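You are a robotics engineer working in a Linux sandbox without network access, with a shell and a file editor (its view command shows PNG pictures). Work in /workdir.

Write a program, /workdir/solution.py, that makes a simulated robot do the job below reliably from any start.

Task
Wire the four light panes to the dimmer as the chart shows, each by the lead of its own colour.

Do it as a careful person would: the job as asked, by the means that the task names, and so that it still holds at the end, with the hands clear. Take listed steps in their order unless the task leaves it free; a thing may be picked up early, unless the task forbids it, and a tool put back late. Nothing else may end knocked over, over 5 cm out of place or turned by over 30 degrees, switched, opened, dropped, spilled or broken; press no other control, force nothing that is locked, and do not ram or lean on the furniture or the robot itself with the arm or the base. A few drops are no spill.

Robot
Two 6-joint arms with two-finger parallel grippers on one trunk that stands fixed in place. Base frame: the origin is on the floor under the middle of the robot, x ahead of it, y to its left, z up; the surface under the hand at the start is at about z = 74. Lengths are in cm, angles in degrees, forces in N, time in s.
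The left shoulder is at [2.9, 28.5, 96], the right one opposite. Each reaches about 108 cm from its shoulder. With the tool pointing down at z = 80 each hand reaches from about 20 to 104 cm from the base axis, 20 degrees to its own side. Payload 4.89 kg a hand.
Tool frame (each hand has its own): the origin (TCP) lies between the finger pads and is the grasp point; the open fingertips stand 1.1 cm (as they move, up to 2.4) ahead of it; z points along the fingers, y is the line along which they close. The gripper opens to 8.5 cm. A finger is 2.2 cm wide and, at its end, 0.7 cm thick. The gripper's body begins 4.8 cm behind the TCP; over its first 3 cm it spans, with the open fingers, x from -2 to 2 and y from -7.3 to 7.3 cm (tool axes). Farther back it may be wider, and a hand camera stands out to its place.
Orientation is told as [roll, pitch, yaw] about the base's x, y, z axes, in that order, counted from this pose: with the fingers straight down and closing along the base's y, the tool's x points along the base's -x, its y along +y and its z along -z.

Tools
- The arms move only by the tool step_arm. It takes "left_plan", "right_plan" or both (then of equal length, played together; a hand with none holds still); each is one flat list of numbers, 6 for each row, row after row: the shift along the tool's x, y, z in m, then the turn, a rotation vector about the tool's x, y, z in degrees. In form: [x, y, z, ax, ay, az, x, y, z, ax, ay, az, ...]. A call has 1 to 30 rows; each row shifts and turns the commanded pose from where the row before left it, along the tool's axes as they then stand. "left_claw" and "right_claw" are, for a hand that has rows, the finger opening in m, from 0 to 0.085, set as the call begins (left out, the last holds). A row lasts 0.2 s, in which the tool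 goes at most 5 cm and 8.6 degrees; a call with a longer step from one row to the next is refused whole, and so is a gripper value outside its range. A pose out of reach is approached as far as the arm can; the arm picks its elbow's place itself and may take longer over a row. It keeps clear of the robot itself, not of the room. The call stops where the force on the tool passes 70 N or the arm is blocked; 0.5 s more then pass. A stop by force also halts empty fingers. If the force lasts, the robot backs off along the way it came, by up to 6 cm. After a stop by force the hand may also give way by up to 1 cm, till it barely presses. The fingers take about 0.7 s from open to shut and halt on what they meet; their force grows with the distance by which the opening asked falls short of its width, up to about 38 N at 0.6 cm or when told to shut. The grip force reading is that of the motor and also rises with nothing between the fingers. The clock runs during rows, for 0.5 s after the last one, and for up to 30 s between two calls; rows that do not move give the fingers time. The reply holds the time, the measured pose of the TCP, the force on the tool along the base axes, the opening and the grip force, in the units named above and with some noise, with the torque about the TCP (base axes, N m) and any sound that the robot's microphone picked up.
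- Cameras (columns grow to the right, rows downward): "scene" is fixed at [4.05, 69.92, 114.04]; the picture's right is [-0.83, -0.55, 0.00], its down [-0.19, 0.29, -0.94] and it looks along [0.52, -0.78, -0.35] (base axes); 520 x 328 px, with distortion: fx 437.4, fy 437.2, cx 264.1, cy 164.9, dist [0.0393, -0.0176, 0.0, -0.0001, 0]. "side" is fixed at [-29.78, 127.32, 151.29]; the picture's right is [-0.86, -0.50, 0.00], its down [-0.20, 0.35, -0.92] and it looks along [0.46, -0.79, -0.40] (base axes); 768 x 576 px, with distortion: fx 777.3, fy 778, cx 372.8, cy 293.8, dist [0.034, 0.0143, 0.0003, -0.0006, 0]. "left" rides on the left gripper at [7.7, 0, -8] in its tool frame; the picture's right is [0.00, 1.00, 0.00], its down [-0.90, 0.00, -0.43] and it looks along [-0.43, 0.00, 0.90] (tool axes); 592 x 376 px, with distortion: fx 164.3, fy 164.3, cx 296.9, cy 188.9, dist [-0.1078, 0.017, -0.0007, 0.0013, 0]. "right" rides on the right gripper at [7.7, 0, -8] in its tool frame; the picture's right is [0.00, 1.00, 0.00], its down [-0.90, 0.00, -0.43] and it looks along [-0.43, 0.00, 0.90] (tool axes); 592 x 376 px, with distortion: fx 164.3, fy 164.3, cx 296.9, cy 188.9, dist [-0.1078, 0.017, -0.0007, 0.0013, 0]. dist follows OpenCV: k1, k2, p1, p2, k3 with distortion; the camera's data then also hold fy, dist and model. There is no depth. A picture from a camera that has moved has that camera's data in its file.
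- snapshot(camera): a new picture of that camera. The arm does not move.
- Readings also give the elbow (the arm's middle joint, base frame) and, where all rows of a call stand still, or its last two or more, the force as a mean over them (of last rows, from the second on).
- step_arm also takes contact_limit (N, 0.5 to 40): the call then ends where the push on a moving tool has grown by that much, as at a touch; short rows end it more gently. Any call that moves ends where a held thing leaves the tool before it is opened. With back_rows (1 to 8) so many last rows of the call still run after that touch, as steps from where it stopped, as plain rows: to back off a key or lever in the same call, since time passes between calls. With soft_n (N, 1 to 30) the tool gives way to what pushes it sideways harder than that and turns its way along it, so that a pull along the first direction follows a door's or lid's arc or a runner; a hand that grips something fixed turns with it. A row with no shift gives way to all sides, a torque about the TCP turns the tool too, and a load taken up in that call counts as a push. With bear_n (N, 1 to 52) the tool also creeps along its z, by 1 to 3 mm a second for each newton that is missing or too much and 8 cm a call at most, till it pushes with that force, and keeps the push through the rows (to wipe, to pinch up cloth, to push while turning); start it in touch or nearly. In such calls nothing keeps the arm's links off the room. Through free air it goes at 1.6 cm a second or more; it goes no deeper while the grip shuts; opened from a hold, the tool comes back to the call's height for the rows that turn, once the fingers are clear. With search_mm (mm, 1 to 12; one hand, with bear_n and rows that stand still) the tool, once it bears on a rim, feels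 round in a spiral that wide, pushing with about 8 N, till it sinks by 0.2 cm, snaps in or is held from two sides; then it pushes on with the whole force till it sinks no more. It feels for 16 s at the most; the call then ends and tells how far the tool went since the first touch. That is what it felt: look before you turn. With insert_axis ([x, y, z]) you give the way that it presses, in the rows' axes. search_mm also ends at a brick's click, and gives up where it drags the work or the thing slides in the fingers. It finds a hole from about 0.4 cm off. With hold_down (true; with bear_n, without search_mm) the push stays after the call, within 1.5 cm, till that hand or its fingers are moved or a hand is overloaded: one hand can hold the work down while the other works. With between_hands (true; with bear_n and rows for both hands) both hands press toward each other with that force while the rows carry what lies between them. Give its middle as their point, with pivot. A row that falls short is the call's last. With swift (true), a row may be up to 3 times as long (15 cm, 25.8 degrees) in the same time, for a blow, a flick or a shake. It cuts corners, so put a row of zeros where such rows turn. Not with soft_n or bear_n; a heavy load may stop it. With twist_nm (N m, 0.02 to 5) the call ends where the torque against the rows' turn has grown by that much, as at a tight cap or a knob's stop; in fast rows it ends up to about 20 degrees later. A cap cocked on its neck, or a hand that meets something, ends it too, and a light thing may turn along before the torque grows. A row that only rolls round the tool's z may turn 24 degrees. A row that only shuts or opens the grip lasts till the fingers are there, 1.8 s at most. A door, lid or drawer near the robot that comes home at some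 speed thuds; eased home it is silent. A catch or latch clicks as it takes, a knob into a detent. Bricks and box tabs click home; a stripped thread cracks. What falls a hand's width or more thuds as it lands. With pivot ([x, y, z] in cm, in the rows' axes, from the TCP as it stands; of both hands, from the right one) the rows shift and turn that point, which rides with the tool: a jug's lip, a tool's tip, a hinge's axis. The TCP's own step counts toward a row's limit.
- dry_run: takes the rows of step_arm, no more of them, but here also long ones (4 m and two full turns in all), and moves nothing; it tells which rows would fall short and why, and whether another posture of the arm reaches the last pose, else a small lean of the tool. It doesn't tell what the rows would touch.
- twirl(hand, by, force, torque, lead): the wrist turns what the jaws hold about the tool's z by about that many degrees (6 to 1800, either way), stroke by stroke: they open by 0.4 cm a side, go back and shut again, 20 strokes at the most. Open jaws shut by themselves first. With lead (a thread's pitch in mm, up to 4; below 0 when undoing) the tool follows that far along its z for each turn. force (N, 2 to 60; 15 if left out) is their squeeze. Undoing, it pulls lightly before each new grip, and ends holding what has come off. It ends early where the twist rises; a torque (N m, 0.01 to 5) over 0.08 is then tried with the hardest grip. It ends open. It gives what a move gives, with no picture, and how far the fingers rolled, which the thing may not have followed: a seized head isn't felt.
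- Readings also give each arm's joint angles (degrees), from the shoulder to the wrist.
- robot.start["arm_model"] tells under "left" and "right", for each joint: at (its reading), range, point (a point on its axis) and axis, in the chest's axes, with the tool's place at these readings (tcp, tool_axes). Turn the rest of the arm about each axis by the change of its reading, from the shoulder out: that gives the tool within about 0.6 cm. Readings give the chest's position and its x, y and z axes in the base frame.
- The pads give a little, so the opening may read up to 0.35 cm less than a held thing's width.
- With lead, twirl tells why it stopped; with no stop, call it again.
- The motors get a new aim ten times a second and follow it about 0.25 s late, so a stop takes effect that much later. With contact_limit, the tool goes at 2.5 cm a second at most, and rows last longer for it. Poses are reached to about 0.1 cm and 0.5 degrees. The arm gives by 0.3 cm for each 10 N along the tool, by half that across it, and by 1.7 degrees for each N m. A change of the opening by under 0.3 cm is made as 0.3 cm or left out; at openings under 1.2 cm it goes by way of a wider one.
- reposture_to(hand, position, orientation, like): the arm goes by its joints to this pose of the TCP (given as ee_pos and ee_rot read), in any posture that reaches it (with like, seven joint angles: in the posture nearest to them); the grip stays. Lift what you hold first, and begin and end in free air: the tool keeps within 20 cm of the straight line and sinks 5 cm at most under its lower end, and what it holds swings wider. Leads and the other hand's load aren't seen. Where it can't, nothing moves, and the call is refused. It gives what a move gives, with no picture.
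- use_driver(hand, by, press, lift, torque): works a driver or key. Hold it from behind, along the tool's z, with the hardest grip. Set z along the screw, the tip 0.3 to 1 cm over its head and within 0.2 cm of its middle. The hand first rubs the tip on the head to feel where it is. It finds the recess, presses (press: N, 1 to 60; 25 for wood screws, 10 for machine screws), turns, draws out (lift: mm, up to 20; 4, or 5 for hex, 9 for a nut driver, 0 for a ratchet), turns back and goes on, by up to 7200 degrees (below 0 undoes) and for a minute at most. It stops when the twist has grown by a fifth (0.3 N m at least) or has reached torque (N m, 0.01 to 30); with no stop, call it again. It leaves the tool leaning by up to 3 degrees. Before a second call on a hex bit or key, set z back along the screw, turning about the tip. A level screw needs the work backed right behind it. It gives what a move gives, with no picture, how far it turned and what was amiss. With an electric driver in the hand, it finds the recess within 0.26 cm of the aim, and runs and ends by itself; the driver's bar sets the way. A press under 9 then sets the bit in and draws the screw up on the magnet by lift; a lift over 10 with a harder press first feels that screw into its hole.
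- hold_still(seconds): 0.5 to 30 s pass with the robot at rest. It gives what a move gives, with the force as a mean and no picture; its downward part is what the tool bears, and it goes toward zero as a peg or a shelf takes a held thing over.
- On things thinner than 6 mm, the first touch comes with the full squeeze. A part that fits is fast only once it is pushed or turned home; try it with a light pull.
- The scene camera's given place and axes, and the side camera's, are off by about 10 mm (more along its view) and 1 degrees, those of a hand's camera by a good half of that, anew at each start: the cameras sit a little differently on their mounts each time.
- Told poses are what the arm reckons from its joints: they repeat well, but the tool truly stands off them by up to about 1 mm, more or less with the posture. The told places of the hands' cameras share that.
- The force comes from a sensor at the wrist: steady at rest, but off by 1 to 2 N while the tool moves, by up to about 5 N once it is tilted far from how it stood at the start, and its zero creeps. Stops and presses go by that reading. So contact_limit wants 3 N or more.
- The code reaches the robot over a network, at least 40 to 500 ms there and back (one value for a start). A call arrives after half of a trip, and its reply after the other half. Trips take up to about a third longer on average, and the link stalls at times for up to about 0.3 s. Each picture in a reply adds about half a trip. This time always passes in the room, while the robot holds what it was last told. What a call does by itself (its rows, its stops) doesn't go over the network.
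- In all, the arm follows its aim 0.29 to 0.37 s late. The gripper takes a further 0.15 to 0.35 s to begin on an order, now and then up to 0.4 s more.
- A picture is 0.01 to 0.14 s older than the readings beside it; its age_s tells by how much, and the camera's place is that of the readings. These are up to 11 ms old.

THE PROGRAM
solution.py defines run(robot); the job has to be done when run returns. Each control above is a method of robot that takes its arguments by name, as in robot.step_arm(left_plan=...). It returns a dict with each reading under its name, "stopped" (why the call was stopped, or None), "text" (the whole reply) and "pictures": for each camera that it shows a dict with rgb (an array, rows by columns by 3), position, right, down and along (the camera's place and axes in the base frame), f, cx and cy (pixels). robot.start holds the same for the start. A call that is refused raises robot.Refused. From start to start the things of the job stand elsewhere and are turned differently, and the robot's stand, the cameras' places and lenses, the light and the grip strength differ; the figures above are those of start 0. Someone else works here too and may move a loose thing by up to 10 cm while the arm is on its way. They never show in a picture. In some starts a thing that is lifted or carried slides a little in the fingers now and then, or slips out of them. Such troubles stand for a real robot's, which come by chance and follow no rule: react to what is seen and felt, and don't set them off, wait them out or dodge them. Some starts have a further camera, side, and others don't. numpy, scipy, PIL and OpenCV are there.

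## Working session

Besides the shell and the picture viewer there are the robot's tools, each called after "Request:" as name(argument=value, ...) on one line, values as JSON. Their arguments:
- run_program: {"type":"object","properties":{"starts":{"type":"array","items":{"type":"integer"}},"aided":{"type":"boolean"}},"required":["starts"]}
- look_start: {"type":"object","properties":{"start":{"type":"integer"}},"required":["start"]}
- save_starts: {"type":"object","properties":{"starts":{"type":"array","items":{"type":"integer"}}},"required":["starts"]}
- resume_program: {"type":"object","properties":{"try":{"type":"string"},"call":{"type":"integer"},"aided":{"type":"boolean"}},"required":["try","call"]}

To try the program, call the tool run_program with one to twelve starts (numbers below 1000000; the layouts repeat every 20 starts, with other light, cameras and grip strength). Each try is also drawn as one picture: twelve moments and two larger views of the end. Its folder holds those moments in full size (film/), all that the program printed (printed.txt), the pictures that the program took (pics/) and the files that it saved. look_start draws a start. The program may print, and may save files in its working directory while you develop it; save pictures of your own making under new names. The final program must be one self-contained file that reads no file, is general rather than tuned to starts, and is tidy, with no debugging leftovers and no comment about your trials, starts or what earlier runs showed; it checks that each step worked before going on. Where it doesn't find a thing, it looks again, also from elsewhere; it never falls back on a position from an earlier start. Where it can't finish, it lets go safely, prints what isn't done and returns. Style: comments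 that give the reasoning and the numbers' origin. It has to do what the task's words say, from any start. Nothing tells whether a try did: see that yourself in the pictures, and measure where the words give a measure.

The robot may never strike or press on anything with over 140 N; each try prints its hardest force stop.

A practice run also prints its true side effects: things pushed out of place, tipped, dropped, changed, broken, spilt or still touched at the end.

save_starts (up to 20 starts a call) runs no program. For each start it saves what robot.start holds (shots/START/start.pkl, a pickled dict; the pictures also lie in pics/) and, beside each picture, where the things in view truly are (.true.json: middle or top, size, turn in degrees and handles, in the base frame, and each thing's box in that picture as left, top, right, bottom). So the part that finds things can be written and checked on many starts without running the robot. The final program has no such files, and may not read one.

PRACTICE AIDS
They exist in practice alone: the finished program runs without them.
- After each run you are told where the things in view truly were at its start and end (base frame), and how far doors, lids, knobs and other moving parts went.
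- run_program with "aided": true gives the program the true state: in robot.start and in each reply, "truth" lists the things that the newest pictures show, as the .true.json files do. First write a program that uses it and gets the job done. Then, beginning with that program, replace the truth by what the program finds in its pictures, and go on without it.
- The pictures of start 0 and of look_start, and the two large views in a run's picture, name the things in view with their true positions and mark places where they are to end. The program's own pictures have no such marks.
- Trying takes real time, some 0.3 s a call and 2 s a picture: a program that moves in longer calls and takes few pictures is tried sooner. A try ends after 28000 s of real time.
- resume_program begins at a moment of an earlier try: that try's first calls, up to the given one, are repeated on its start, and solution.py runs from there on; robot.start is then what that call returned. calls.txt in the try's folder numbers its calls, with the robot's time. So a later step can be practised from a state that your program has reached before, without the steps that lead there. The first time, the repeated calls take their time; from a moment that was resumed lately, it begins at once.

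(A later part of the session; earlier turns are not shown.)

View /workdir/runs/010_start0/film.png

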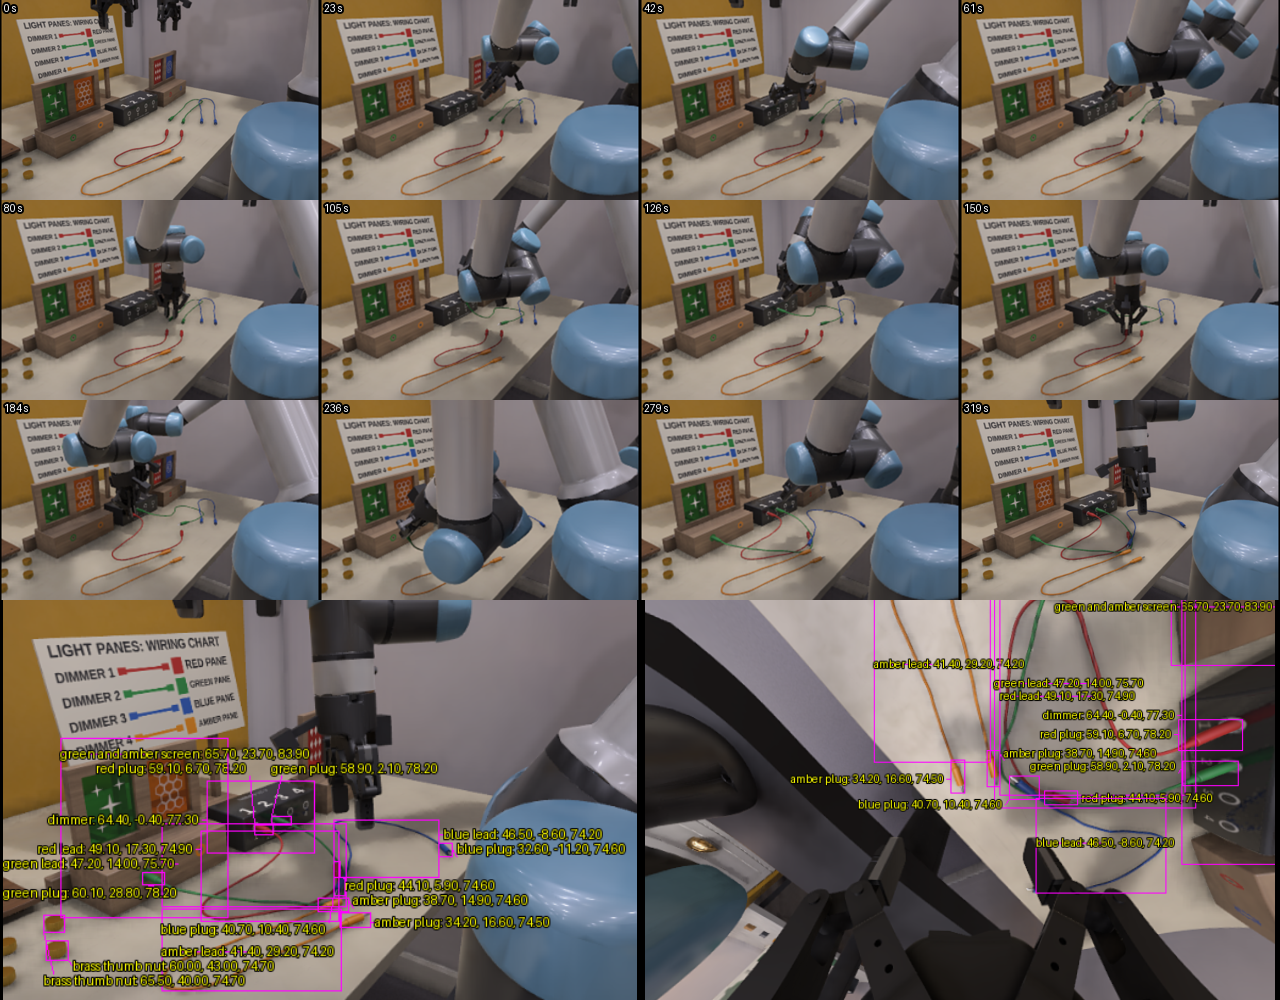

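```bash
cd /workdir; wc -l src/*.py dev/*.py; cat dev/mk.sh; cat src/a_head.py src/b_view.py
```

```text
   46 src/a_head.py
   84 src/b_view.py
  167 src/c_rings.py
  117 src/d_plugs.py
  115 src/e_arm.py
  107 src/f_rig.py
  138 src/g_plan.py
  325 src/h_job.py
   31 dev/base.py
   16 dev/cam.py
   46 dev/dbg.py
   15 dev/e1.py
   14 dev/e2.py
   11 dev/lib.py
   13 dev/mont.py
   13 dev/summ.py
   11 dev/t1.py
   17 dev/t2.py
   23 dev/t3.py
   20 dev/t4.py
   12 dev/t5.py
   22 dev/t6.py
   11 dev/tile.py
    9 dev/v1.py
   17 dev/v2.py
   11 dev/v3.py
   13 dev/v4.py
   10 dev/v5.py
   11 dev/v6.py
   17 dev/x1.py
   10 dev/x2.py
   18 dev/x3.py
 1490 total
#!/bin/bash
# mk.sh [extra files]: builds solution.py from src, with dev files appended
cd /workdir; cat src/[a-x]_*.py "$@" > solution.py; python -m py_compile solution.py
"""Wire four light panes to a dimmer with two arms.

The hand cameras find the socket rings and are calibrated on them; the chart
gives the order of the colours. Each plug is then picked off the table and
pushed into its socket by one hand while the other hand holds the box down.
Lengths are in cm, angles in degrees and forces in N, all in the base frame
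unless said otherwise.
"""
import collections
import functools
import itertools

import cv2
import numpy as np
from scipy.optimize import least_squares
from scipy.spatial.transform import Rotation

HANDS = ("left", "right")
UP = np.array([0.0, 0.0, 1.0])

# The things of the job, measured on their pictures and by touch.
TABLE_Z = 74.0
SOCKET_HEIGHT = 4.27            # every socket's middle above the table
BOX_HEIGHT, BOX_DEPTH = 6.6, 9.0    # the dimmer, and the foot of a screen
UPRIGHT_HEIGHT, UPRIGHT_FROM = 19.8, 6.4    # a screen's frame: top, and its front behind the foot's
DIMMER_WIDTH, SCREEN_WIDTH = 19.6, 21.6
DIMMER_PITCH, SCREEN_PITCH = 4.6, 10.2      # from one socket to the next
PLUG_RADIUS, BODY_LENGTH, PIN_LENGTH, RELIEF_LENGTH = 0.55, 2.6, 1.4, 1.0

# Hue (degrees in the chroma plane, the table counting as white) and usual chroma of the four colours.
COLOURS = {"red": (28.0, 0.30), "amber": (60.0, 0.28), "green": (167.0, 0.20), "blue": (-105.0, 0.30)}


def unit(degrees):
    """The level unit vector with this heading."""
    return np.array([np.cos(np.radians(degrees)), np.sin(np.radians(degrees)), 0.0])


def wrap(degrees):
    return (degrees + 180.0) % 360.0 - 180.0


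def attitude(roll, pitch, yaw):
    """The tool's axes (columns) for an orientation as the robot tells it."""
    return Rotation.from_euler("xyz", [roll, pitch, yaw], degrees=True).as_matrix() @ np.diag([-1.0, 1.0, -1.0])


# ---------------------------------------------------------------- pictures

class Camera:
    """What is learnt about a hand camera: the error of its told mount (shift and turn in its own
    axes), and the colour in which it sees the bare table."""

    def __init__(self):
        self.mount = np.zeros(6)
        self.white = None


class View:
    """One picture of a hand camera."""

    FREE_ROWS = 200     # the gripper fills the picture from about here down

    def __init__(self, picture, camera):
        self.picture, self.camera = picture, camera
        self.axes = np.array([picture["right"], picture["down"], picture["along"]], float)
        self.told_place = np.array(picture["position"], float)
        self.rgb = np.asarray(picture["rgb"], np.float32)
        self._features = {}
        if camera.white is None:
            camera.white = self.table_colour()

    @property
    def place(self):
        return self.told_place + self.camera.mount[:3] @ self.axes

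    def project(self, points):
        """Pixels (column, row) of points; those behind or far beside the lens get -1000."""
        mount = self.camera.mount
        turn = Rotation.from_rotvec(mount[3:], degrees=True).as_matrix()
        q = ((points - self.told_place) @ self.axes.T - mount[:3]) @ turn
        depth = np.maximum(q[..., 2], 0.5)
        x, y = q[..., 0] / depth, q[..., 1] / depth
        k1, k2, p1, p2, k3 = self.picture["dist"]
        r2 = x * x + y * y
        gain = 1 + r2 * (k1 + r2 * (k2 + r2 * k3))
        column = self.picture["f"] * (x * gain + 2 * p1 * x * y + p2 * (r2 + 2 * x * x)) + self.picture["cx"]
        row = self.picture["fy"] * (y * gain + p1 * (r2 + 2 * y * y) + 2 * p2 * x * y) + self.picture["cy"]
        return np.where(((q[..., 2] > 0.5) & (r2 < 7))[..., None], np.stack([column, row], -1), -1000.0)

    def shows(self, pixels, rows=FREE_ROWS):
        return ((pixels[..., 0] > 1) & (pixels[..., 0] < self.rgb.shape[1] - 2)
                & (pixels[..., 1] > 1) & (pixels[..., 1] < rows))

    @staticmethod
    def sample(image, pixels):
        """The image's values at a two-dimensional array of pixels."""
        return cv2.remap(image, pixels.astype(np.float32), None, cv2.INTER_LINEAR)

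    def table_colour(self):
        """Dividing by this cancels the camera's brightness and cast. A camera's first picture is mostly
        bare table, so the median of the lighter half leaves out leads, boxes and shadows."""
        x, y = np.meshgrid(np.arange(26.0, 56.0, 0.7), np.arange(-36.0, 36.0, 0.7))
        pixels = self.project(np.stack([x, y, np.full_like(x, TABLE_Z)], -1))
        seen = self.sample(self.rgb, pixels)[self.shows(pixels)]
        light = seen.sum(1)
        return np.median(seen[light >= np.median(light)], axis=0)

    def chroma(self):
        """Each pixel's chroma as a complex number whose angle is the hue; shade leaves it unchanged."""
        if "chroma" not in self._features:
            r, g, b = np.moveaxis(self.rgb / self.camera.white, -1, 0)
            total = r + g + b + 0.1     # the 0.1 keeps the grain of black areas from counting as colour
            self._features["chroma"] = ((r - g) + 1.155j * ((r + g) / 2 - b)) / total
        return self._features["chroma"]

    def feature(self, kind):
        """How much each pixel is of this kind ("white" or a colour): about 0 for no, 1 for yes."""
        if kind not in self._features:
            if kind == "white":
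                image = (self.rgb / self.camera.white).mean(-1)
            else:
                hue, usual = COLOURS[kind]
                chroma = self.chroma() * np.exp(-1j * np.radians(hue))
                # Red and amber are only 32 degrees apart, so their share falls to nothing 22 degrees off.
                strict = 2.5 if kind in ("red", "amber") else 1.0
                image = np.clip((chroma.real - strict * np.maximum(np.abs(chroma.imag) - 0.015, 0)) / usual, 0, 1.2)
            self._features[kind] = image.astype(np.float32)
        return self._features[kind]
```

```bash
cd /workdir; cat src/c_rings.py src/d_plugs.py
```

```text
# ---------------------------------------------------------------- the dimmer and the screens

CLEAR_BOX = 0.3     # a box in plain view scores 0.4 to 0.85 in the search, anything else under 0.3


class Box:
    """The dimmer or a screen. `middle` lies on its front between the sockets, `yaw` is the way
    in which plugs go in, and `kinds` are its rings from the robot's left to its right."""

    def __init__(self, kinds, middle, yaw):
        self.kinds, self.middle, self.yaw = kinds, np.array(middle, float), yaw
        self.is_dimmer = len(kinds) == 4
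        self.width = DIMMER_WIDTH if self.is_dimmer else SCREEN_WIDTH
        pitch = DIMMER_PITCH if self.is_dimmer else SCREEN_PITCH
        self.offsets = pitch * ((len(kinds) - 1) / 2 - np.arange(len(kinds)))
        self.plugged = {}       # socket index -> colour of the plug in it

    def at(self, behind, left, up=0.0):
        """A point told from the middle of the front."""
        return self.middle + behind * unit(self.yaw) + left * unit(self.yaw + 90) + up * UP

    def socket(self, index):
        return self.at(0.0, self.offsets[index])


def ring_radii(kind):
    """A ring's inner and outer radius."""
    return (0.55, 0.85) if kind == "white" else (0.55, 1.05)


def ring_image(view, kind):
    """An image in which rings of this kind stand out from the front that they are printed on."""
    if kind == "white":
        return view.feature(kind)
    # The wood is of nearly the hue of red and amber, so a soft measure of likeness is used here.
    hue, usual = COLOURS[kind]
    chroma = view.chroma() * np.exp(-1j * np.radians(hue))
    return ((chroma.real - np.abs(chroma.imag)) / usual).astype(np.float32)


def socket_map(view, kind, plug, xs, ys):
    """For each place (x, y) at the sockets' height: how clearly a socket that faces the robot shows
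    there, by its ring or, if `plug` names a colour, by the plug in it."""
    x, y = np.meshgrid(xs, ys, indexing="ij")
    centres = np.stack([x, y, np.full_like(x, TABLE_Z + SOCKET_HEIGHT)], -1)
    # Over a ring's width the projection is as good as linear.
    middle = view.project(centres)
    across = view.project(centres + [0.0, 1.0, 0.0]) - middle
    upward = view.project(centres + UP) - middle
    if plug:
        body = [view.sample(view.feature(plug), view.project(centres - [out, 0.0, 0.0]) + aside * across)
                for out, aside in itertools.product((0.6, 1.3, 2.0), (-0.3, 0.3))]
        clear = 0.4 * np.sort(body, axis=0)[1]      # 0.4 is a usual ring's contrast
    else:
        image = ring_image(view, kind)
        inner, outer = ring_radii(kind)
        contrasts = []
        for angle in np.radians(np.arange(0, 360, 30)):
            spoke = np.cos(angle) * across + np.sin(angle) * upward
            on, inside, outside = (view.sample(image, middle + radius * spoke)
                                   for radius in ((inner + outer) / 2, 0.3 * inner, outer + 0.4))
            contrasts.append(on - np.maximum(inside, outside))
        clear = np.sort(contrasts, axis=0)[2:6].mean(0)     # a cord may hide a spoke or two
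    whole = view.shows(middle + 1.3 * upward, View.FREE_ROWS + 10) & view.shows(middle - 1.3 * upward)
    return np.where(whole, np.maximum(clear, 0), 0).astype(np.float32)


def match_ring(view, kind, centre, yaw, reach):
    """The pixel of the empty ring within `reach` of `centre`, or None."""
    step = 0.04
    inner, outer = ring_radii(kind)
    half = int((outer + 0.35) / step)
    radius = step * np.hypot(*np.mgrid[-half:half + 1, -half:half + 1])
    pixel = np.linalg.norm(centre - view.place) / view.picture["f"]
    template = cv2.GaussianBlur(((radius > inner) & (radius < outer)).astype(np.float32), (0, 0), 0.7 * pixel / step)
    n = half + int(reach / step)
    down, aside = step * np.mgrid[-n:n + 1, -n:n + 1]
    pixels = view.project(centre + aside[..., None] * unit(yaw + 90) - down[..., None] * UP)
    fit = cv2.matchTemplate(view.sample(ring_image(view, kind), pixels), template, cv2.TM_CCOEFF_NORMED)
    i, j = np.unravel_index(np.argmax(fit), fit.shape)
    whole = view.shows(pixels[i:i + 2 * half + 1:half, j:j + 2 * half + 1:half], View.FREE_ROWS + 15).all()
    if fit[i, j] < 0.7 or not whole or not (0 < i < len(fit) - 1 and 0 < j < len(fit) - 1):
        return None
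    di, dj = ((a - c) / (2 * (a - 2 * b + c)) for a, b, c in (fit[i - 1:i + 2, j], fit[i, j - 1:j + 2]))
    return view.project(centre + step * ((j + dj + half - n) * unit(yaw + 90) - (i + di + half - n) * UP))


def search_box(view, kinds, plugged=None, near=None, maps=None):
    """The best fitting pose of a box with these rings and plugs, as (score, Box). With `near`, a point,
    only 13 cm round it are searched: nobody moves a thing by more than 10. `maps` keeps the work done."""
    dx, dy = 0.25, 0.12     # the view is less sharp in depth
    xs, ys = np.arange(38.0, 78.0, dx), np.arange(-52.0, 52.0, dy)
    maps = {} if maps is None else maps
    box = Box(kinds, [0, 0, TABLE_Z + SOCKET_HEIGHT], 0.0)
    keys = [(kind, (plugged or {}).get(index)) for index, kind in enumerate(kinds)]
    for key in set(keys) - set(maps):
        # The root evens out strong and faint rings; widening the peaks allows for the camera's error.
        maps[key] = cv2.GaussianBlur(cv2.dilate(np.sqrt(socket_map(view, *key, xs, ys)), np.ones((3, 5))), (0, 0), 1.0)
    allowed = 1.0 if near is None else np.hypot(xs[:, None] - near[0], ys[None, :] - near[1]) < 13
    best = (0.0, None)
    for yaw, scale in itertools.product(np.arange(-44, 45, 2.0), (0.94, 1.0, 1.06)):
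        shifted = []
        for key, offset in zip(keys, box.offsets):
            x, y, _ = scale * offset * unit(yaw + 90)
            shift = np.float32([[1, 0, -y / dy], [0, 1, -x / dx]])
            shifted.append(cv2.warpAffine(maps[key], shift, (len(ys), len(xs)), flags=cv2.INTER_NEAREST))
        score = (0.7 * np.min(shifted, axis=0) + 0.3 * np.mean(shifted, axis=0)) * allowed
        i, j = np.unravel_index(np.argmax(score), score.shape)
        if score[i, j] > best[0]:
            best = (float(score[i, j]), Box(kinds, [xs[i], ys[j], box.middle[2]], float(yaw)))
    return best


def find_boxes(views):
    """The dimmer and the two screens, whichever colours share a screen; None if one is not seen clearly."""
    maps = [{} for _ in views]

    def best_of(orders):
        return max((search_box(view, kinds, maps=done) for kinds in orders for view, done in zip(views, maps)),
                   key=lambda found: found[0])

    screens = {pair: best_of([pair, pair[::-1]]) for pair in itertools.combinations(COLOURS, 2)}
    choices = [[screens[a], screens[b]] for a, b in itertools.combinations(screens, 2) if not set(a) & set(b)]
    found = [best_of([("white",) * 4])] + max(choices, key=lambda two: two[0][0] + two[1][0])
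    return [box for _, box in found] if min(score for score, _ in found) > CLEAR_BOX else None


def sight_rings(views, boxes, reach):
    """All the empty rings that these views show near their expected places: (view, box, index, pixel)."""
    sightings = []
    for view, box in itertools.product(views, boxes):
        for index, kind in enumerate(box.kinds):
            to_camera = view.place - box.socket(index)
            distance = np.linalg.norm(to_camera)
            # Rings that are far off or seen at a glancing angle are only a few pixels across.
            if index not in box.plugged and distance < 45 and -to_camera @ unit(box.yaw) > 0.4 * distance:
                pixel = match_ring(view, kind, box.socket(index), box.yaw, reach)
                if pixel is not None:
                    sightings.append((view, box, index, pixel))
    return sightings


def adjust(sightings, boxes, mounts=(), yaw_doubt=20.0):
    """Fit the boxes' poses, and these camera mounts, to the sightings. Gives the misses in pixels."""
    def place(values):
        for k, box in enumerate(boxes):
            box.middle, box.yaw = values[4 * k:4 * k + 3].copy(), values[4 * k + 3]
        for k, mount in enumerate(mounts):
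            mount[:] = values[4 * len(boxes) + 6 * k:][:6]

    def misses():
        return np.array([view.project(box.socket(index)) - pixel for view, box, index, pixel in sightings])

    def residuals(values):
        place(values)
        miss = misses() / 0.3       # rings are matched to about 0.3 pixels; outliers count for less
        miss /= (1 + (miss ** 2).sum(1, keepdims=True) / 9) ** 0.25
        return np.concatenate([miss.ravel(), (values - expected) / doubt])

    start = np.concatenate([[*box.middle, box.yaw] for box in boxes] + list(mounts))
    expected = np.concatenate([[*box.middle[:2], TABLE_Z + SOCKET_HEIGHT, box.yaw] for box in boxes]
                              + [np.zeros(6)] * len(mounts))
    doubt = np.array([5.0, 5.0, 0.07, yaw_doubt] * len(boxes) + [0.6] * 6 * len(mounts))
    place(least_squares(residuals, start, x_scale=doubt).x)
    return np.linalg.norm(misses(), axis=1)


# ---------------------------------------------------------------- plugs and the chart

CLEAR_PLUG = 0.77   # a plug in plain view fits its outline by over 0.87, a brass nut by under 0.74


class Plug:
    """A loose plug: the middle of its body, and the heading of its pin."""

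    def __init__(self, colour, middle, heading, score):
        self.colour, self.middle, self.heading, self.score = colour, middle, heading, score


def plug_outline(view, middle, heading, step):
    """A plug's coloured parts as this camera sees them, laid into the level plane through its axis."""
    along, aside = np.meshgrid(np.arange(-3.0, 2.61, step), np.arange(-1.3, 1.31, step), indexing="ij")
    sight = view.place - middle
    slant_along, slant_aside = sight @ unit(heading) / sight[2], sight @ unit(heading + 90) / sight[2]
    outline = np.zeros(along.shape, np.float32)
    rear = -BODY_LENGTH / 2
    for start, end, radius in ((rear, -rear, PLUG_RADIUS), (rear - RELIEF_LENGTH, rear, 0.3), (-9.0, rear, 0.15)):
        # The sight line is within `radius` of the axis between the heights mid - half and mid + half.
        k = 1 + slant_aside ** 2
        mid, half = -aside * slant_aside / k, np.sqrt(np.maximum(radius ** 2 * k - aside ** 2, 0)) / k
        at, spread = along + mid * slant_along, half * abs(slant_along)
        outline[(half > 0) & (at + spread > start) & (at - spread < end)] = 1
    pixel = np.linalg.norm(sight) / view.picture["f"]
    return cv2.GaussianBlur(outline, (0, 0), 0.8 * pixel / step)


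def fit_plug(view, colour, middle, headings, reach, step=0.1):
    """The plug that best explains the picture within `reach` of `middle`, with one of these headings."""
    best = Plug(colour, middle, 0.0, 0.0)
    n = int(round(reach / step))
    for heading in headings:
        outline = plug_outline(view, middle, heading, step)
        along, aside = np.meshgrid(-3.0 + step * np.arange(-n, outline.shape[0] + n),
                                   -1.3 + step * np.arange(-n, outline.shape[1] + n), indexing="ij")
        pixels = view.project(middle + along[..., None] * unit(heading) + aside[..., None] * unit(heading + 90))
        patch = view.sample(view.feature(colour), pixels)
        # The shape has to agree, and there must be about a plug's worth of colour; a cord has a third of it.
        amount = cv2.matchTemplate(patch, outline, cv2.TM_CCORR) / (outline ** 2).sum()
        fit = cv2.matchTemplate(patch, outline, cv2.TM_CCOEFF_NORMED) * np.minimum(amount / 0.45, 1)
        i, j = np.unravel_index(np.argmax(fit), fit.shape)
        if fit[i, j] > best.score:
            place = middle + step * ((i - n) * unit(heading) + (j - n) * unit(heading + 90))
            best = Plug(colour, place, wrap(heading), float(fit[i, j]))
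    return best


def hidden_by_boxes(view, points, boxes):
    """Which of these points near the table lie in or behind a box or a seated plug, as the camera sees it."""
    hidden = np.zeros(points.shape[:-1], bool)
    sight = view.place - points
    sight = sight / sight[..., 2:]
    for box in boxes:
        blocks = [(-0.1, BOX_DEPTH + 25, 0.0, box.width / 2, height) for height in (0.0, 2.0, 4.0, 6.0)]
        blocks += [(-BODY_LENGTH - RELIEF_LENGTH, 0.0, box.offsets[index], 0.8, SOCKET_HEIGHT - PLUG_RADIUS)
                   for index in box.plugged]
        for front, back, left, half_width, height in blocks:
            local = points + height * sight - box.at(0.0, left)
            behind, aside = local @ unit(box.yaw), local @ unit(box.yaw + 90)
            hidden |= (behind > front) & (behind < back) & (np.abs(aside) < half_width)
    return hidden


def find_plugs(view, colour, boxes, centre, reach):
    """All that may be a loose plug of this colour within `reach` (in x and y) of `centre`."""
    step = 0.15
    x, y = np.meshgrid(*(np.arange(c - reach, c + reach, step) for c in centre[:2]), indexing="ij")
    points = np.stack([x, y, np.full_like(x, TABLE_Z + PLUG_RADIUS)], -1)
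    pixels = view.project(points)
    usable = view.shows(pixels, View.FREE_ROWS + 15) & ~hidden_by_boxes(view, points, boxes)
    # Blurring by a plug's radius leaves a plug much stronger than a cord.
    thick = cv2.GaussianBlur(view.sample(view.feature(colour), pixels) * usable, (0, 0), PLUG_RADIUS / step)
    peaks = np.argwhere((thick == cv2.dilate(thick, np.ones((11, 11)))) & (thick > max(0.2, 0.55 * thick.max())))
    plugs = []
    for i, j in sorted(peaks, key=lambda peak: -thick[tuple(peak)])[:8]:
        plug = fit_plug(view, colour, points[i, j], np.arange(0, 360, 12), 0.9)
        plug = fit_plug(view, colour, plug.middle, plug.heading + np.arange(-9, 10, 1.5), 0.25, 0.05)
        if plug.score > 0.6:
            plugs.append(plug)
    return distinct(plugs)


def distinct(plugs):
    """The plugs by falling score, without the weaker of two at one place."""
    kept = []
    for plug in sorted(plugs, key=lambda p: -p.score):
        if all(np.linalg.norm(plug.middle - other.middle) > 1.3 for other in kept):
            kept.append(plug)
    return kept


def read_chart(view, dimmer):
    """The colours for the dimmer's sockets 1 to 4, or None. The chart's rows name these sockets in
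    turn, and each has a patch of its colour: four patches in an evenly spaced column."""
    step = 0.15
    up, left = np.meshgrid(np.arange(38.0, -4.0, -step), np.arange(36.0, -36.0, -step), indexing="ij")
    # The chart stands some 24 cm behind the dimmer's front; the limits below allow for a third more or less.
    pixels = view.project(dimmer.middle + np.stack([np.full_like(up, 24.0), left, up], -1))
    patches = []
    for colour in COLOURS:
        mask = ((view.sample(view.feature(colour), pixels) > 0.45) & view.shows(pixels)).astype(np.uint8)
        _, _, stats, centres = cv2.connectedComponentsWithStats(cv2.morphologyEx(mask, cv2.MORPH_OPEN, np.ones((9, 9))))
        patches.append([(colour, step * centre) for size, centre in zip(step * stats[1:, 2:4], centres[1:])
                        if size.max() < 5.0])
    best = (0.7, None)
    for column in itertools.product(*(found[:8] for found in patches)):
        column = sorted(column, key=lambda patch: patch[1][1])
        steps = np.diff([centre for _, centre in column], axis=0)
        drift, pitch = steps.mean(0)
        unevenness = np.abs(steps - steps.mean(0)).max()
        if 2.5 < pitch < 7.0 and abs(drift) < pitch / 2 and unevenness < best[0]:
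            best = (unevenness, [colour for colour, _ in column])
    return best[1]
```

```bash
cd /workdir; cat src/e_arm.py src/f_rig.py src/g_plan.py
```

```text
# ---------------------------------------------------------------- the arms and the room they need

FINGERTIP = 2.41        # how far the nearly shut fingers reach past the TCP, found by touching the table
TRAVEL_Z = TABLE_Z + 11.0           # the fingertips pass 2 cm over the boxes' feet, and 4 over seated plugs
OVER_SCREENS_Z = TABLE_Z + 25.0     # and here 3 cm over the screens' frames


class Pose:
    """A place of the TCP with its orientation as [roll, pitch, yaw]. The yaw may pass 180, which
    says which way round the wrist is wound."""

    def __init__(self, place, angles):
        self.place, self.angles = np.array(place, float), np.array(angles, float)
        self.axes = attitude(*self.angles)

    def shifted(self, shift):
        return Pose(self.place + shift, self.angles)

    def at_height(self, z):
        return Pose([*self.place[:2], z], self.angles)

    def towards(self, other, step=4.0):
        """Even steps to the other pose, within a row's limits of 5 cm and 8.6 degrees."""
        shift, turn = other.place - self.place, other.angles - self.angles
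        count = max(1, int(np.ceil(max(np.linalg.norm(shift) / step, np.abs(turn).sum() / 8.0))))
        return [Pose(self.place + shift * k / count, self.angles + turn * k / count) for k in range(1, count + 1)]


@functools.lru_cache(maxsize=None)
def hand_balls(opening):
    """Balls (x, y, z, radius; tool axes) that fill the hand, after its outline in the fixed cameras' pictures."""
    balls = []
    for x, side in itertools.product((-1, 1), (-1, 1)):
        for back in (0.45, 1.3, 2.2, 3.2):      # the pads
            balls.append((0.7 * x, side * (opening / 2 + 0.3 + 0.15 * back), FINGERTIP - back, 0.45))
        for back, span, follows in ((4.5, 3.2, 1), (5.4, 4.3, 1), (6.6, 5.1, 0.7), (7.6, 5.9, 0.5),
                                    (8.6, 6.6, 0.2), (10.2, 5.8, 0)):       # outer links, at an opening of 2
            balls.append((0.55 * x, side * (span - 0.9 + follows * (opening - 2) / 2), FINGERTIP - back, 0.9))
        for back, follows in ((4.7, 1.0), (6.0, 0.7), (7.3, 0.4), (8.8, 0.1)):      # the broad inner links
            balls.append((1.3 * x, side * (1.4 + follows * opening / 2), FINGERTIP - back, 0.75))
    balls += [(*(1.9 * unit(angle)[:2]), -9.4, 2.1) for angle in range(0, 360, 45)]      # the round body
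    balls += [(0.0, 0.0, z, 4.0) for z in (-12.0, -14.5, -17.0, -19.5)]
    balls += [(x, y, -9.5, 2.3) for x in (6.0, 8.4) for y in (-1.0, 1.0)]       # the camera
    return np.array(balls + [(-4.0, 0.0, -13.0, 2.2)])      # the cable's socket


class Arm:
    """One arm's shape: a turning base, two long links in an upright plane, and an offset wrist."""

    def __init__(self, hand, start):
        model = start["arm_model"][hand]
        in_base = np.array(start["chest position"]) + np.array(model["point"] + [model["tcp"]]) @ start["chest axes"]
        self.base, shoulder, _, elbow, wrist_1, wrist_2, _, tcp = in_base
        self.side = 1.0 if hand == "left" else -1.0
        across, tool_z = np.array(model["axis"][1]), np.array(model["tool_axes"][2])

        def in_plane(link):
            return np.linalg.norm(link - (link @ across) * across)

        self.upper, self.fore = in_plane(elbow - shoulder), in_plane(wrist_1 - elbow)
        self.offset = abs((wrist_2 - self.base) @ across)
        self.tool = (tcp - wrist_2) @ tool_z
        self.wrist = np.linalg.norm(tcp - self.tool * tool_z - wrist_2)

    def balls(self, pose, opening):
        """Balls that fill the hand, the wrist and the forearm at this pose; None if it is out of reach."""
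        centre = pose.place - self.tool * pose.axes[:, 2]
        dx, dy, _ = centre - self.base
        if np.hypot(dx, dy) < self.offset + 6:
            return None
        heading = np.degrees(np.arctan2(dy, dx) + self.side * np.arcsin(self.offset / np.hypot(dx, dy)))
        ahead, across = unit(heading), unit(heading + 90)
        link = np.cross(pose.axes[:, 2], across)
        link /= np.linalg.norm(link)
        wrist_2 = centre - self.wrist * link
        wrist_1 = wrist_2 + self.side * self.offset * across
        out, up = (wrist_1 - self.base) @ ahead, wrist_1[2] - self.base[2]
        span = np.hypot(out, up)
        # The last joint stops at 175 degrees. The yaw tells which of its turns is meant.
        roll = np.degrees(np.arctan2(np.cross(link, pose.axes[:, 0]) @ pose.axes[:, 2], -link @ pose.axes[:, 0]))
        roll += 360 * np.round((pose.angles[2] - heading - roll) / 360)
        if not 16 < span < self.upper + self.fore - 1.0 or abs(roll) > 171:
            return None
        rise = np.arctan2(up, out) + np.arccos((self.upper ** 2 + span ** 2 - self.fore ** 2) / (2 * self.upper * span))
        elbow = self.base + self.upper * (np.cos(rise) * ahead + np.sin(rise) * UP)
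        hand = hand_balls(round(opening, 1)).copy()
        hand[:, :3] = pose.place + hand[:, :3] @ pose.axes.T
        housings = [centre, wrist_2, (wrist_1 + wrist_2) / 2, *np.linspace(wrist_1, elbow, 6)]
        return np.vstack([hand, np.column_stack([housings, np.full(len(housings), 5.5)])])


def room_to_boxes(balls, boxes):
    """The least distance from these balls to the boxes, their plugs, and the chart and wall beyond them."""
    room = np.inf
    for box in boxes:
        # Blocks as (from, to) in: behind the front, to the left, above the table.
        blocks = [((0, -box.width / 2, -9), (BOX_DEPTH, box.width / 2, BOX_HEIGHT))]
        if box.is_dimmer:
            blocks += [((13, -32, -9), (60, 32, 36)), ((-90, -99, -9), (60, -62, 99))]
        else:
            blocks += [((UPRIGHT_FROM, -box.width / 2, -9), (BOX_DEPTH, box.width / 2, UPRIGHT_HEIGHT))]
        blocks += [((-BODY_LENGTH - RELIEF_LENGTH, box.offsets[index] - PLUG_RADIUS, SOCKET_HEIGHT - PLUG_RADIUS),
                    (0, box.offsets[index] + PLUG_RADIUS, SOCKET_HEIGHT + PLUG_RADIUS)) for index in box.plugged]
        local = (balls[:, :3] - box.at(0, 0, -SOCKET_HEIGHT)) @ np.array([unit(box.yaw), unit(box.yaw + 90), UP]).T
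        for low, high in blocks:
            outside = np.linalg.norm(np.maximum(np.maximum(low - local, local - high), 0), axis=1)
            room = min(room, (outside - balls[:, 3]).min())
    return room


def room_between(balls, others):
    distances = np.linalg.norm(balls[:, None, :3] - others[None, :, :3], axis=-1)
    return (distances - balls[:, None, 3] - others[None, :, 3]).min()


# ---------------------------------------------------------------- moving

class Trouble(Exception):
    """A step did not work."""


class Rig:
    """The robot, with what is known of the room that it has to keep clear of."""

    def __init__(self, robot):
        self.robot, self.reading = robot, robot.start
        self.arms = {hand: Arm(hand, robot.start) for hand in HANDS}
        self.cameras = {hand: Camera() for hand in HANDS}
        self.boxes = []

    def pose(self, hand):
        roll, pitch, yaw = self.reading[hand + "_ee_rot"]
        joints = self.reading[hand + "_joint angles"]
        yaw += 360 * round((joints[-1] - joints[0] - yaw) / 360)    # the first and last joints make the yaw
        return Pose(self.reading[hand + "_ee_pos"], [roll, pitch, yaw])

    def gap(self, hand):
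        return self.reading[hand + "_finger_gap"]

    def force(self, hand):
        return np.array(self.reading[hand + "_contact_force"])

    def heard(self, sound):
        return any(line.startswith("heard") and sound in line for line in self.reading["text"].splitlines())

    def look(self, hand):
        return View(self.robot.snapshot(camera=hand)["pictures"][hand], self.cameras[hand])

    def move(self, routes, opening=None, step=4.0, rest=0, **options):
        """Take each hand named straight through its list of poses, then rest for some rows.
        Gives why the robot stopped early, or None."""
        plans = {}
        for hand, route in routes.items():
            poses = [self.pose(hand)]
            for pose in route:
                poses += poses[-1].towards(pose, step)
            plans[hand] = [[*(a.axes.T @ (b.place - a.place) / 100),
                            *Rotation.from_matrix(a.axes.T @ b.axes).as_rotvec(degrees=True)]
                           for a, b in zip(poses, poses[1:])]
        count = max(map(len, plans.values())) + rest
        for first in range(0, count, 30):
            orders = dict(options)
            for hand, plan in plans.items():
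                rows = (plan + [[0.0] * 6] * count)[first:min(first + 30, count)]
                orders[hand + "_plan"] = [float(value) for row in rows for value in row]
                if opening is not None:
                    orders[hand + "_claw"] = opening / 100
            self.reading = self.robot.step_arm(**orders)
            if self.reading["stopped"]:
                return self.reading["stopped"]
        return None

    def grip(self, hand, opening):
        # One row at rest lasts until the fingers are there.
        self.move({hand: []}, opening, rest=1)

    def settle(self, hand, pose):
        """A long move may miss by two millimetres, a short one by half a millimetre."""
        if np.linalg.norm(self.pose(hand).place - pose.place) > 0.1:
            self.move({hand: [pose]}, rest=1, contact_limit=8)

    def room(self, hand, pose, opening, other=None):
        """The room left round an arm at this pose, with the other arm's balls as given or as it stands."""
        balls = self.arms[hand].balls(pose, opening)
        if balls is None:
            return -np.inf
        if other is None:
            mate = other_hand(hand)
            other = self.arms[mate].balls(self.pose(mate), self.gap(mate))
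        return min(room_to_boxes(balls, self.boxes), np.inf if other is None else room_between(balls, other) - 0.3)

    def route(self, hand, goal, opening):
        """A way to the goal that stays above the leads and clear of the boxes and the other arm, or None."""
        start = self.pose(hand)
        opening = max(opening, self.gap(hand))
        needed = min(1.2, self.room(hand, start, opening), self.room(hand, goal, opening)) - 0.3
        if self.room(hand, goal, opening) < 0:
            return None
        for height, back in ((TRAVEL_Z, 0), (TRAVEL_Z, 7), (TRAVEL_Z + 6, 7), (OVER_SCREENS_Z, 0), (OVER_SCREENS_Z, 9),
                             (TRAVEL_Z, 16), (OVER_SCREENS_Z + 10, 12)):
            first, last = (pose.at_height(max(pose.place[2], height)) for pose in (start, goal))
            route = [first, first.shifted([-back, 0, 0]), last.shifted([-back, 0, 0]), last, goal]
            route = [b for a, b in zip([start] + route, route) if np.linalg.norm(b.place - a.place) > 0.01 or b is goal]
            steps = (pose for a, b in zip([start] + route, route) for pose in a.towards(b, 2.0))
            if all(self.room(hand, pose, opening) >= needed for pose in steps):
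                return route
        return None

    def travel(self, hand, goal, opening=None, **options):
        """Go to the goal by a free way and come to rest there."""
        route = self.route(hand, goal, opening or 0.0)
        if route is None:
            raise Trouble(f"the {hand} hand has no free way")
        stopped = self.move({hand: route}, opening, rest=1, **options)
        if stopped or np.linalg.norm(self.pose(hand).place - goal.place) > 1.0:
            raise Trouble(f"the {hand} hand did not arrive: {stopped}")


def other_hand(hand):
    return HANDS[1 - HANDS.index(hand)]


# ---------------------------------------------------------------- choosing grasps and holds

GRASP_Z = TABLE_Z + FINGERTIP + 0.06    # the fingertips just clear the table
GRASP_BACK = 0.25       # the TCP behind the body's middle: the pads then end 0.45 cm short of its front
OPENING = 2.2           # 0.55 cm of play on each side of a plug, and little room for a cord to get between
PLUG_DROP = GRASP_Z - TABLE_Z - PLUG_RADIUS     # a held plug's axis below the TCP
PIN_REACH = GRASP_BACK + BODY_LENGTH / 2 + PIN_LENGTH       # its pin's tip ahead of the TCP
HOLD_FORCE = 45.0       # a box slides at about 7 N and a plug latches at 16; this makes the box stand about 30


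class Grasp:
    """A way to take a plug. Only a `square` one holds it fit for plugging in; the others serve to move it."""

    def __init__(self, plug, hand, pose, opening, square, cord):
        self.plug, self.hand, self.pose, self.opening, self.square = plug, hand, pose, opening, square
        self.cord = cord        # how many cm of cord lie where the fingers come down


def cord_in(view, boxes, pose, half_length, half_width, plug=None, colours=COLOURS):
    """How many cm of cord lie in a rectangle on the table under this pose, not counting the plug's own end."""
    along, aside = np.meshgrid(np.arange(-half_length, half_length + 0.05, 0.1),
                               np.arange(-half_width, half_width + 0.05, 0.1))
    yaw = pose.angles[2]
    points = pose.at_height(TABLE_Z + 0.3).place + along[..., None] * unit(yaw) + aside[..., None] * unit(yaw + 90)
    pixels = view.project(points)
    cord = np.zeros(along.shape)
    for colour in colours:
        likeness = view.sample(view.feature(colour), pixels)
        if plug is not None:
            # Seen at a slant the plug covers more than its own width, and its rim may take on a near hue.
            sight = view.place - plug.middle
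            widening = np.hypot(1, sight @ unit(plug.heading + 90) / sight[2])
            off_axis = np.abs((points - plug.middle + 0.25 * sight / sight[2]) @ unit(plug.heading + 90))
            if abs(wrap(COLOURS[colour][0] - COLOURS[plug.colour][0])) < 45:
                likeness = likeness * (off_axis > PLUG_RADIUS * widening + 0.3)
        cord = np.maximum(cord, likeness)
    return float(cord[(cord > 0.15) & ~hidden_by_boxes(view, points, boxes)].sum() * 0.1 ** 2 / 0.3)


def room_for_grasp(arm, boxes, pose, opening):
    """The least room while the hand comes straight down to this pose."""
    rooms = []
    for z in (TRAVEL_Z, TABLE_Z + 8, TABLE_Z + 5, pose.place[2]):
        balls = arm.balls(pose.at_height(z), opening)
        rooms.append(-np.inf if balls is None else room_to_boxes(balls, boxes))
    return min(rooms)


def square_grasp(arms, boxes, view, plug, hand):
    """The grasp from straight above with the pin pointing away from the camera, or None."""
    place = plug.middle - GRASP_BACK * unit(plug.heading)
    # The wrist cannot reach a gap of 18 degrees, but the shutting pads turn a plug by half of that.
    for skew, turns in itertools.product((0, 5, -5, 10, -10), (0, 360, -360)):
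        pose = Pose([*place[:2], GRASP_Z], [0, 0, wrap(plug.heading) + skew + turns])
        if room_for_grasp(arms[hand], boxes, pose, OPENING) > 0.3:
            cord = cord_in(view, boxes, pose.shifted(0.5 * unit(plug.heading)), 1.9, OPENING / 2 + 0.8, plug)
            return Grasp(plug, hand, pose, OPENING, True, cord)
    return None


def rough_grasp(arms, boxes, view, plug):
    """Any grasp that will move a plug which lies close to a box, under a cord or out of its hand's
    reach: askew, leaning, or by the cord just behind it. None if there is none."""
    grasps = []
    for (back, skew), flip, pitch in itertools.product(
            [(0.0, skew) for skew in (0, 25, -25, 45, -45, 65, -65, 90)] + [(3.3, skew) for skew in (0, 35, -35)],
            (0, 180), (0, 20, -20)):
        opening = OPENING + 3.6 * abs(np.sin(np.radians(skew))) ** 2 + (0.6 if back else 0)
        tips = plug.middle - back * unit(plug.heading)
        tips[2] = GRASP_Z - FINGERTIP + 1.1 * abs(np.sin(np.radians(pitch)))    # a leaning pad's corner is lower
        for hand, turns in itertools.product(HANDS, (0, 360, -360)):
            pose = Pose(tips, [0, pitch, wrap(plug.heading + skew + flip) + turns])
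            pose = pose.shifted(-FINGERTIP * pose.axes[:, 2])
            room = room_for_grasp(arms[hand], boxes, pose, opening)
            if room > 0.2 and not (back and pitch):
                cord = cord_in(view, boxes, Pose(tips, pose.angles), 1.4, opening / 2 + 0.8, plug)
                awkward = abs(skew) / 100 + abs(pitch) / 60 + 0.1 * back + abs(pose.angles[2]) / 1000
                grasps.append((cord + awkward + max(0.0, 1.0 - room), Grasp(plug, hand, pose, opening, False, cord)))
    return min(grasps, key=lambda entry: entry[0])[1] if grasps else None


def plugging_hand(box, index):
    """The hand on the socket's side of the box, so that the arms do not cross when the other holds it."""
    return "left" if box.offsets[index] > 0 else "right"


def plugging_pose(box, index, depth, roll=0.0):
    """The TCP's pose with the held plug's pin this deep in the socket. The plug is round, so the hand may roll."""
    tip = Pose(box.at(depth, box.offsets[index]), [roll, 0, box.yaw])
    return tip.shifted(tip.axes @ [PIN_REACH, 0.0, -PLUG_DROP])


def viewing_pose(box, index, distance, aside):
    """The hand tipped forward in front of a socket, which brings the box's front out from behind the
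    fingers. It stands a little aside, or the held plug's cord would hide the ring."""
    return Pose(box.at(-distance, box.offsets[index] + aside), [0, -45, box.yaw]).at_height(TRAVEL_Z)


def best_hold(arms, boxes, box, index, hand):
    """How the other hand is to hold the box down while `hand` plugs this socket: its pose, with the
    shut fingertips on the box's top, and the roll of the plugging hand. None if there is no room."""
    arm, holder = arms[hand], arms[other_hand(hand)]
    swept = {}
    for roll in arm.side * np.array([0.0, -12.0, -22.0, 10.0]):
        balls = [arm.balls(plugging_pose(box, index, depth, roll).shifted(rise * UP), OPENING)
                 for depth, rise in ((PIN_LENGTH, 0), (PIN_LENGTH, 2.5), (PIN_LENGTH, 4.8), (-2.0, 2.5))]
        if all(b is not None and room_to_boxes(b, boxes) > 0.1 for b in balls):
            swept[roll] = np.vstack(balls)
    corners = np.array(list(itertools.product((0, BOX_DEPTH), (-box.width / 2, box.width / 2))))
    choices = []
    for behind, lever in itertools.product((2.5, 4.5, 6.5) if box.is_dimmer else (2.5,), np.arange(4.0, 15.1, 1.2)):
        spot = np.array([behind, box.offsets[index] - arm.side * lever])
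        # The box turns about the fingertips when the push's moment passes that of the friction at its
        # corners: 0.55 of their load, which is their share of the hold and of about 12 N of weight.
        load = 3 + HOLD_FORCE * np.prod(1 - np.abs(corners - spot) / [BOX_DEPTH, box.width], axis=1)
        stands = 0.55 * load @ np.linalg.norm(corners - spot, axis=1) / lever
        if abs(spot[1]) < box.width / 2 - 1.6:
            for lean, tip_back, turn, roll in itertools.product((0, 12, 24), (-24, -12, 0, 12, 24), (0, 30, -30, 60, -60), swept):
                awkward = np.hypot(lean, tip_back) / 5 + abs(turn) / 30 + abs(roll) / 5
                choices.append((awkward - min(stands, 30), *spot, lean, tip_back, turn, roll))
    best = (0.5, None)
    for _, behind, left, lean, tip_back, turn, roll in sorted(choices):
        leaning = Rotation.from_euler("ZXY", [box.yaw, arm.side * lean, -tip_back], degrees=True)
        pose = Pose(box.at(behind, left, BOX_HEIGHT - SOCKET_HEIGHT),
                    (leaning * Rotation.from_euler("z", turn, degrees=True)).as_euler("xyz", degrees=True))
        pose = pose.shifted(-FINGERTIP * pose.axes[:, 2])
        balls = holder.balls(pose, 0.0)
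        # The pads themselves are meant to touch, so the room to the boxes is judged a little higher up.
        room = -np.inf if balls is None else room_to_boxes(balls + [0, 0, 1.8, 0], boxes)
        if room > best[0]:
            room = min(room, room_between(balls, swept[roll]) - 0.3)
        if room > best[0]:
            best = (room, (pose, roll))
            if room > 1.1:
                break
    return best[1]
```

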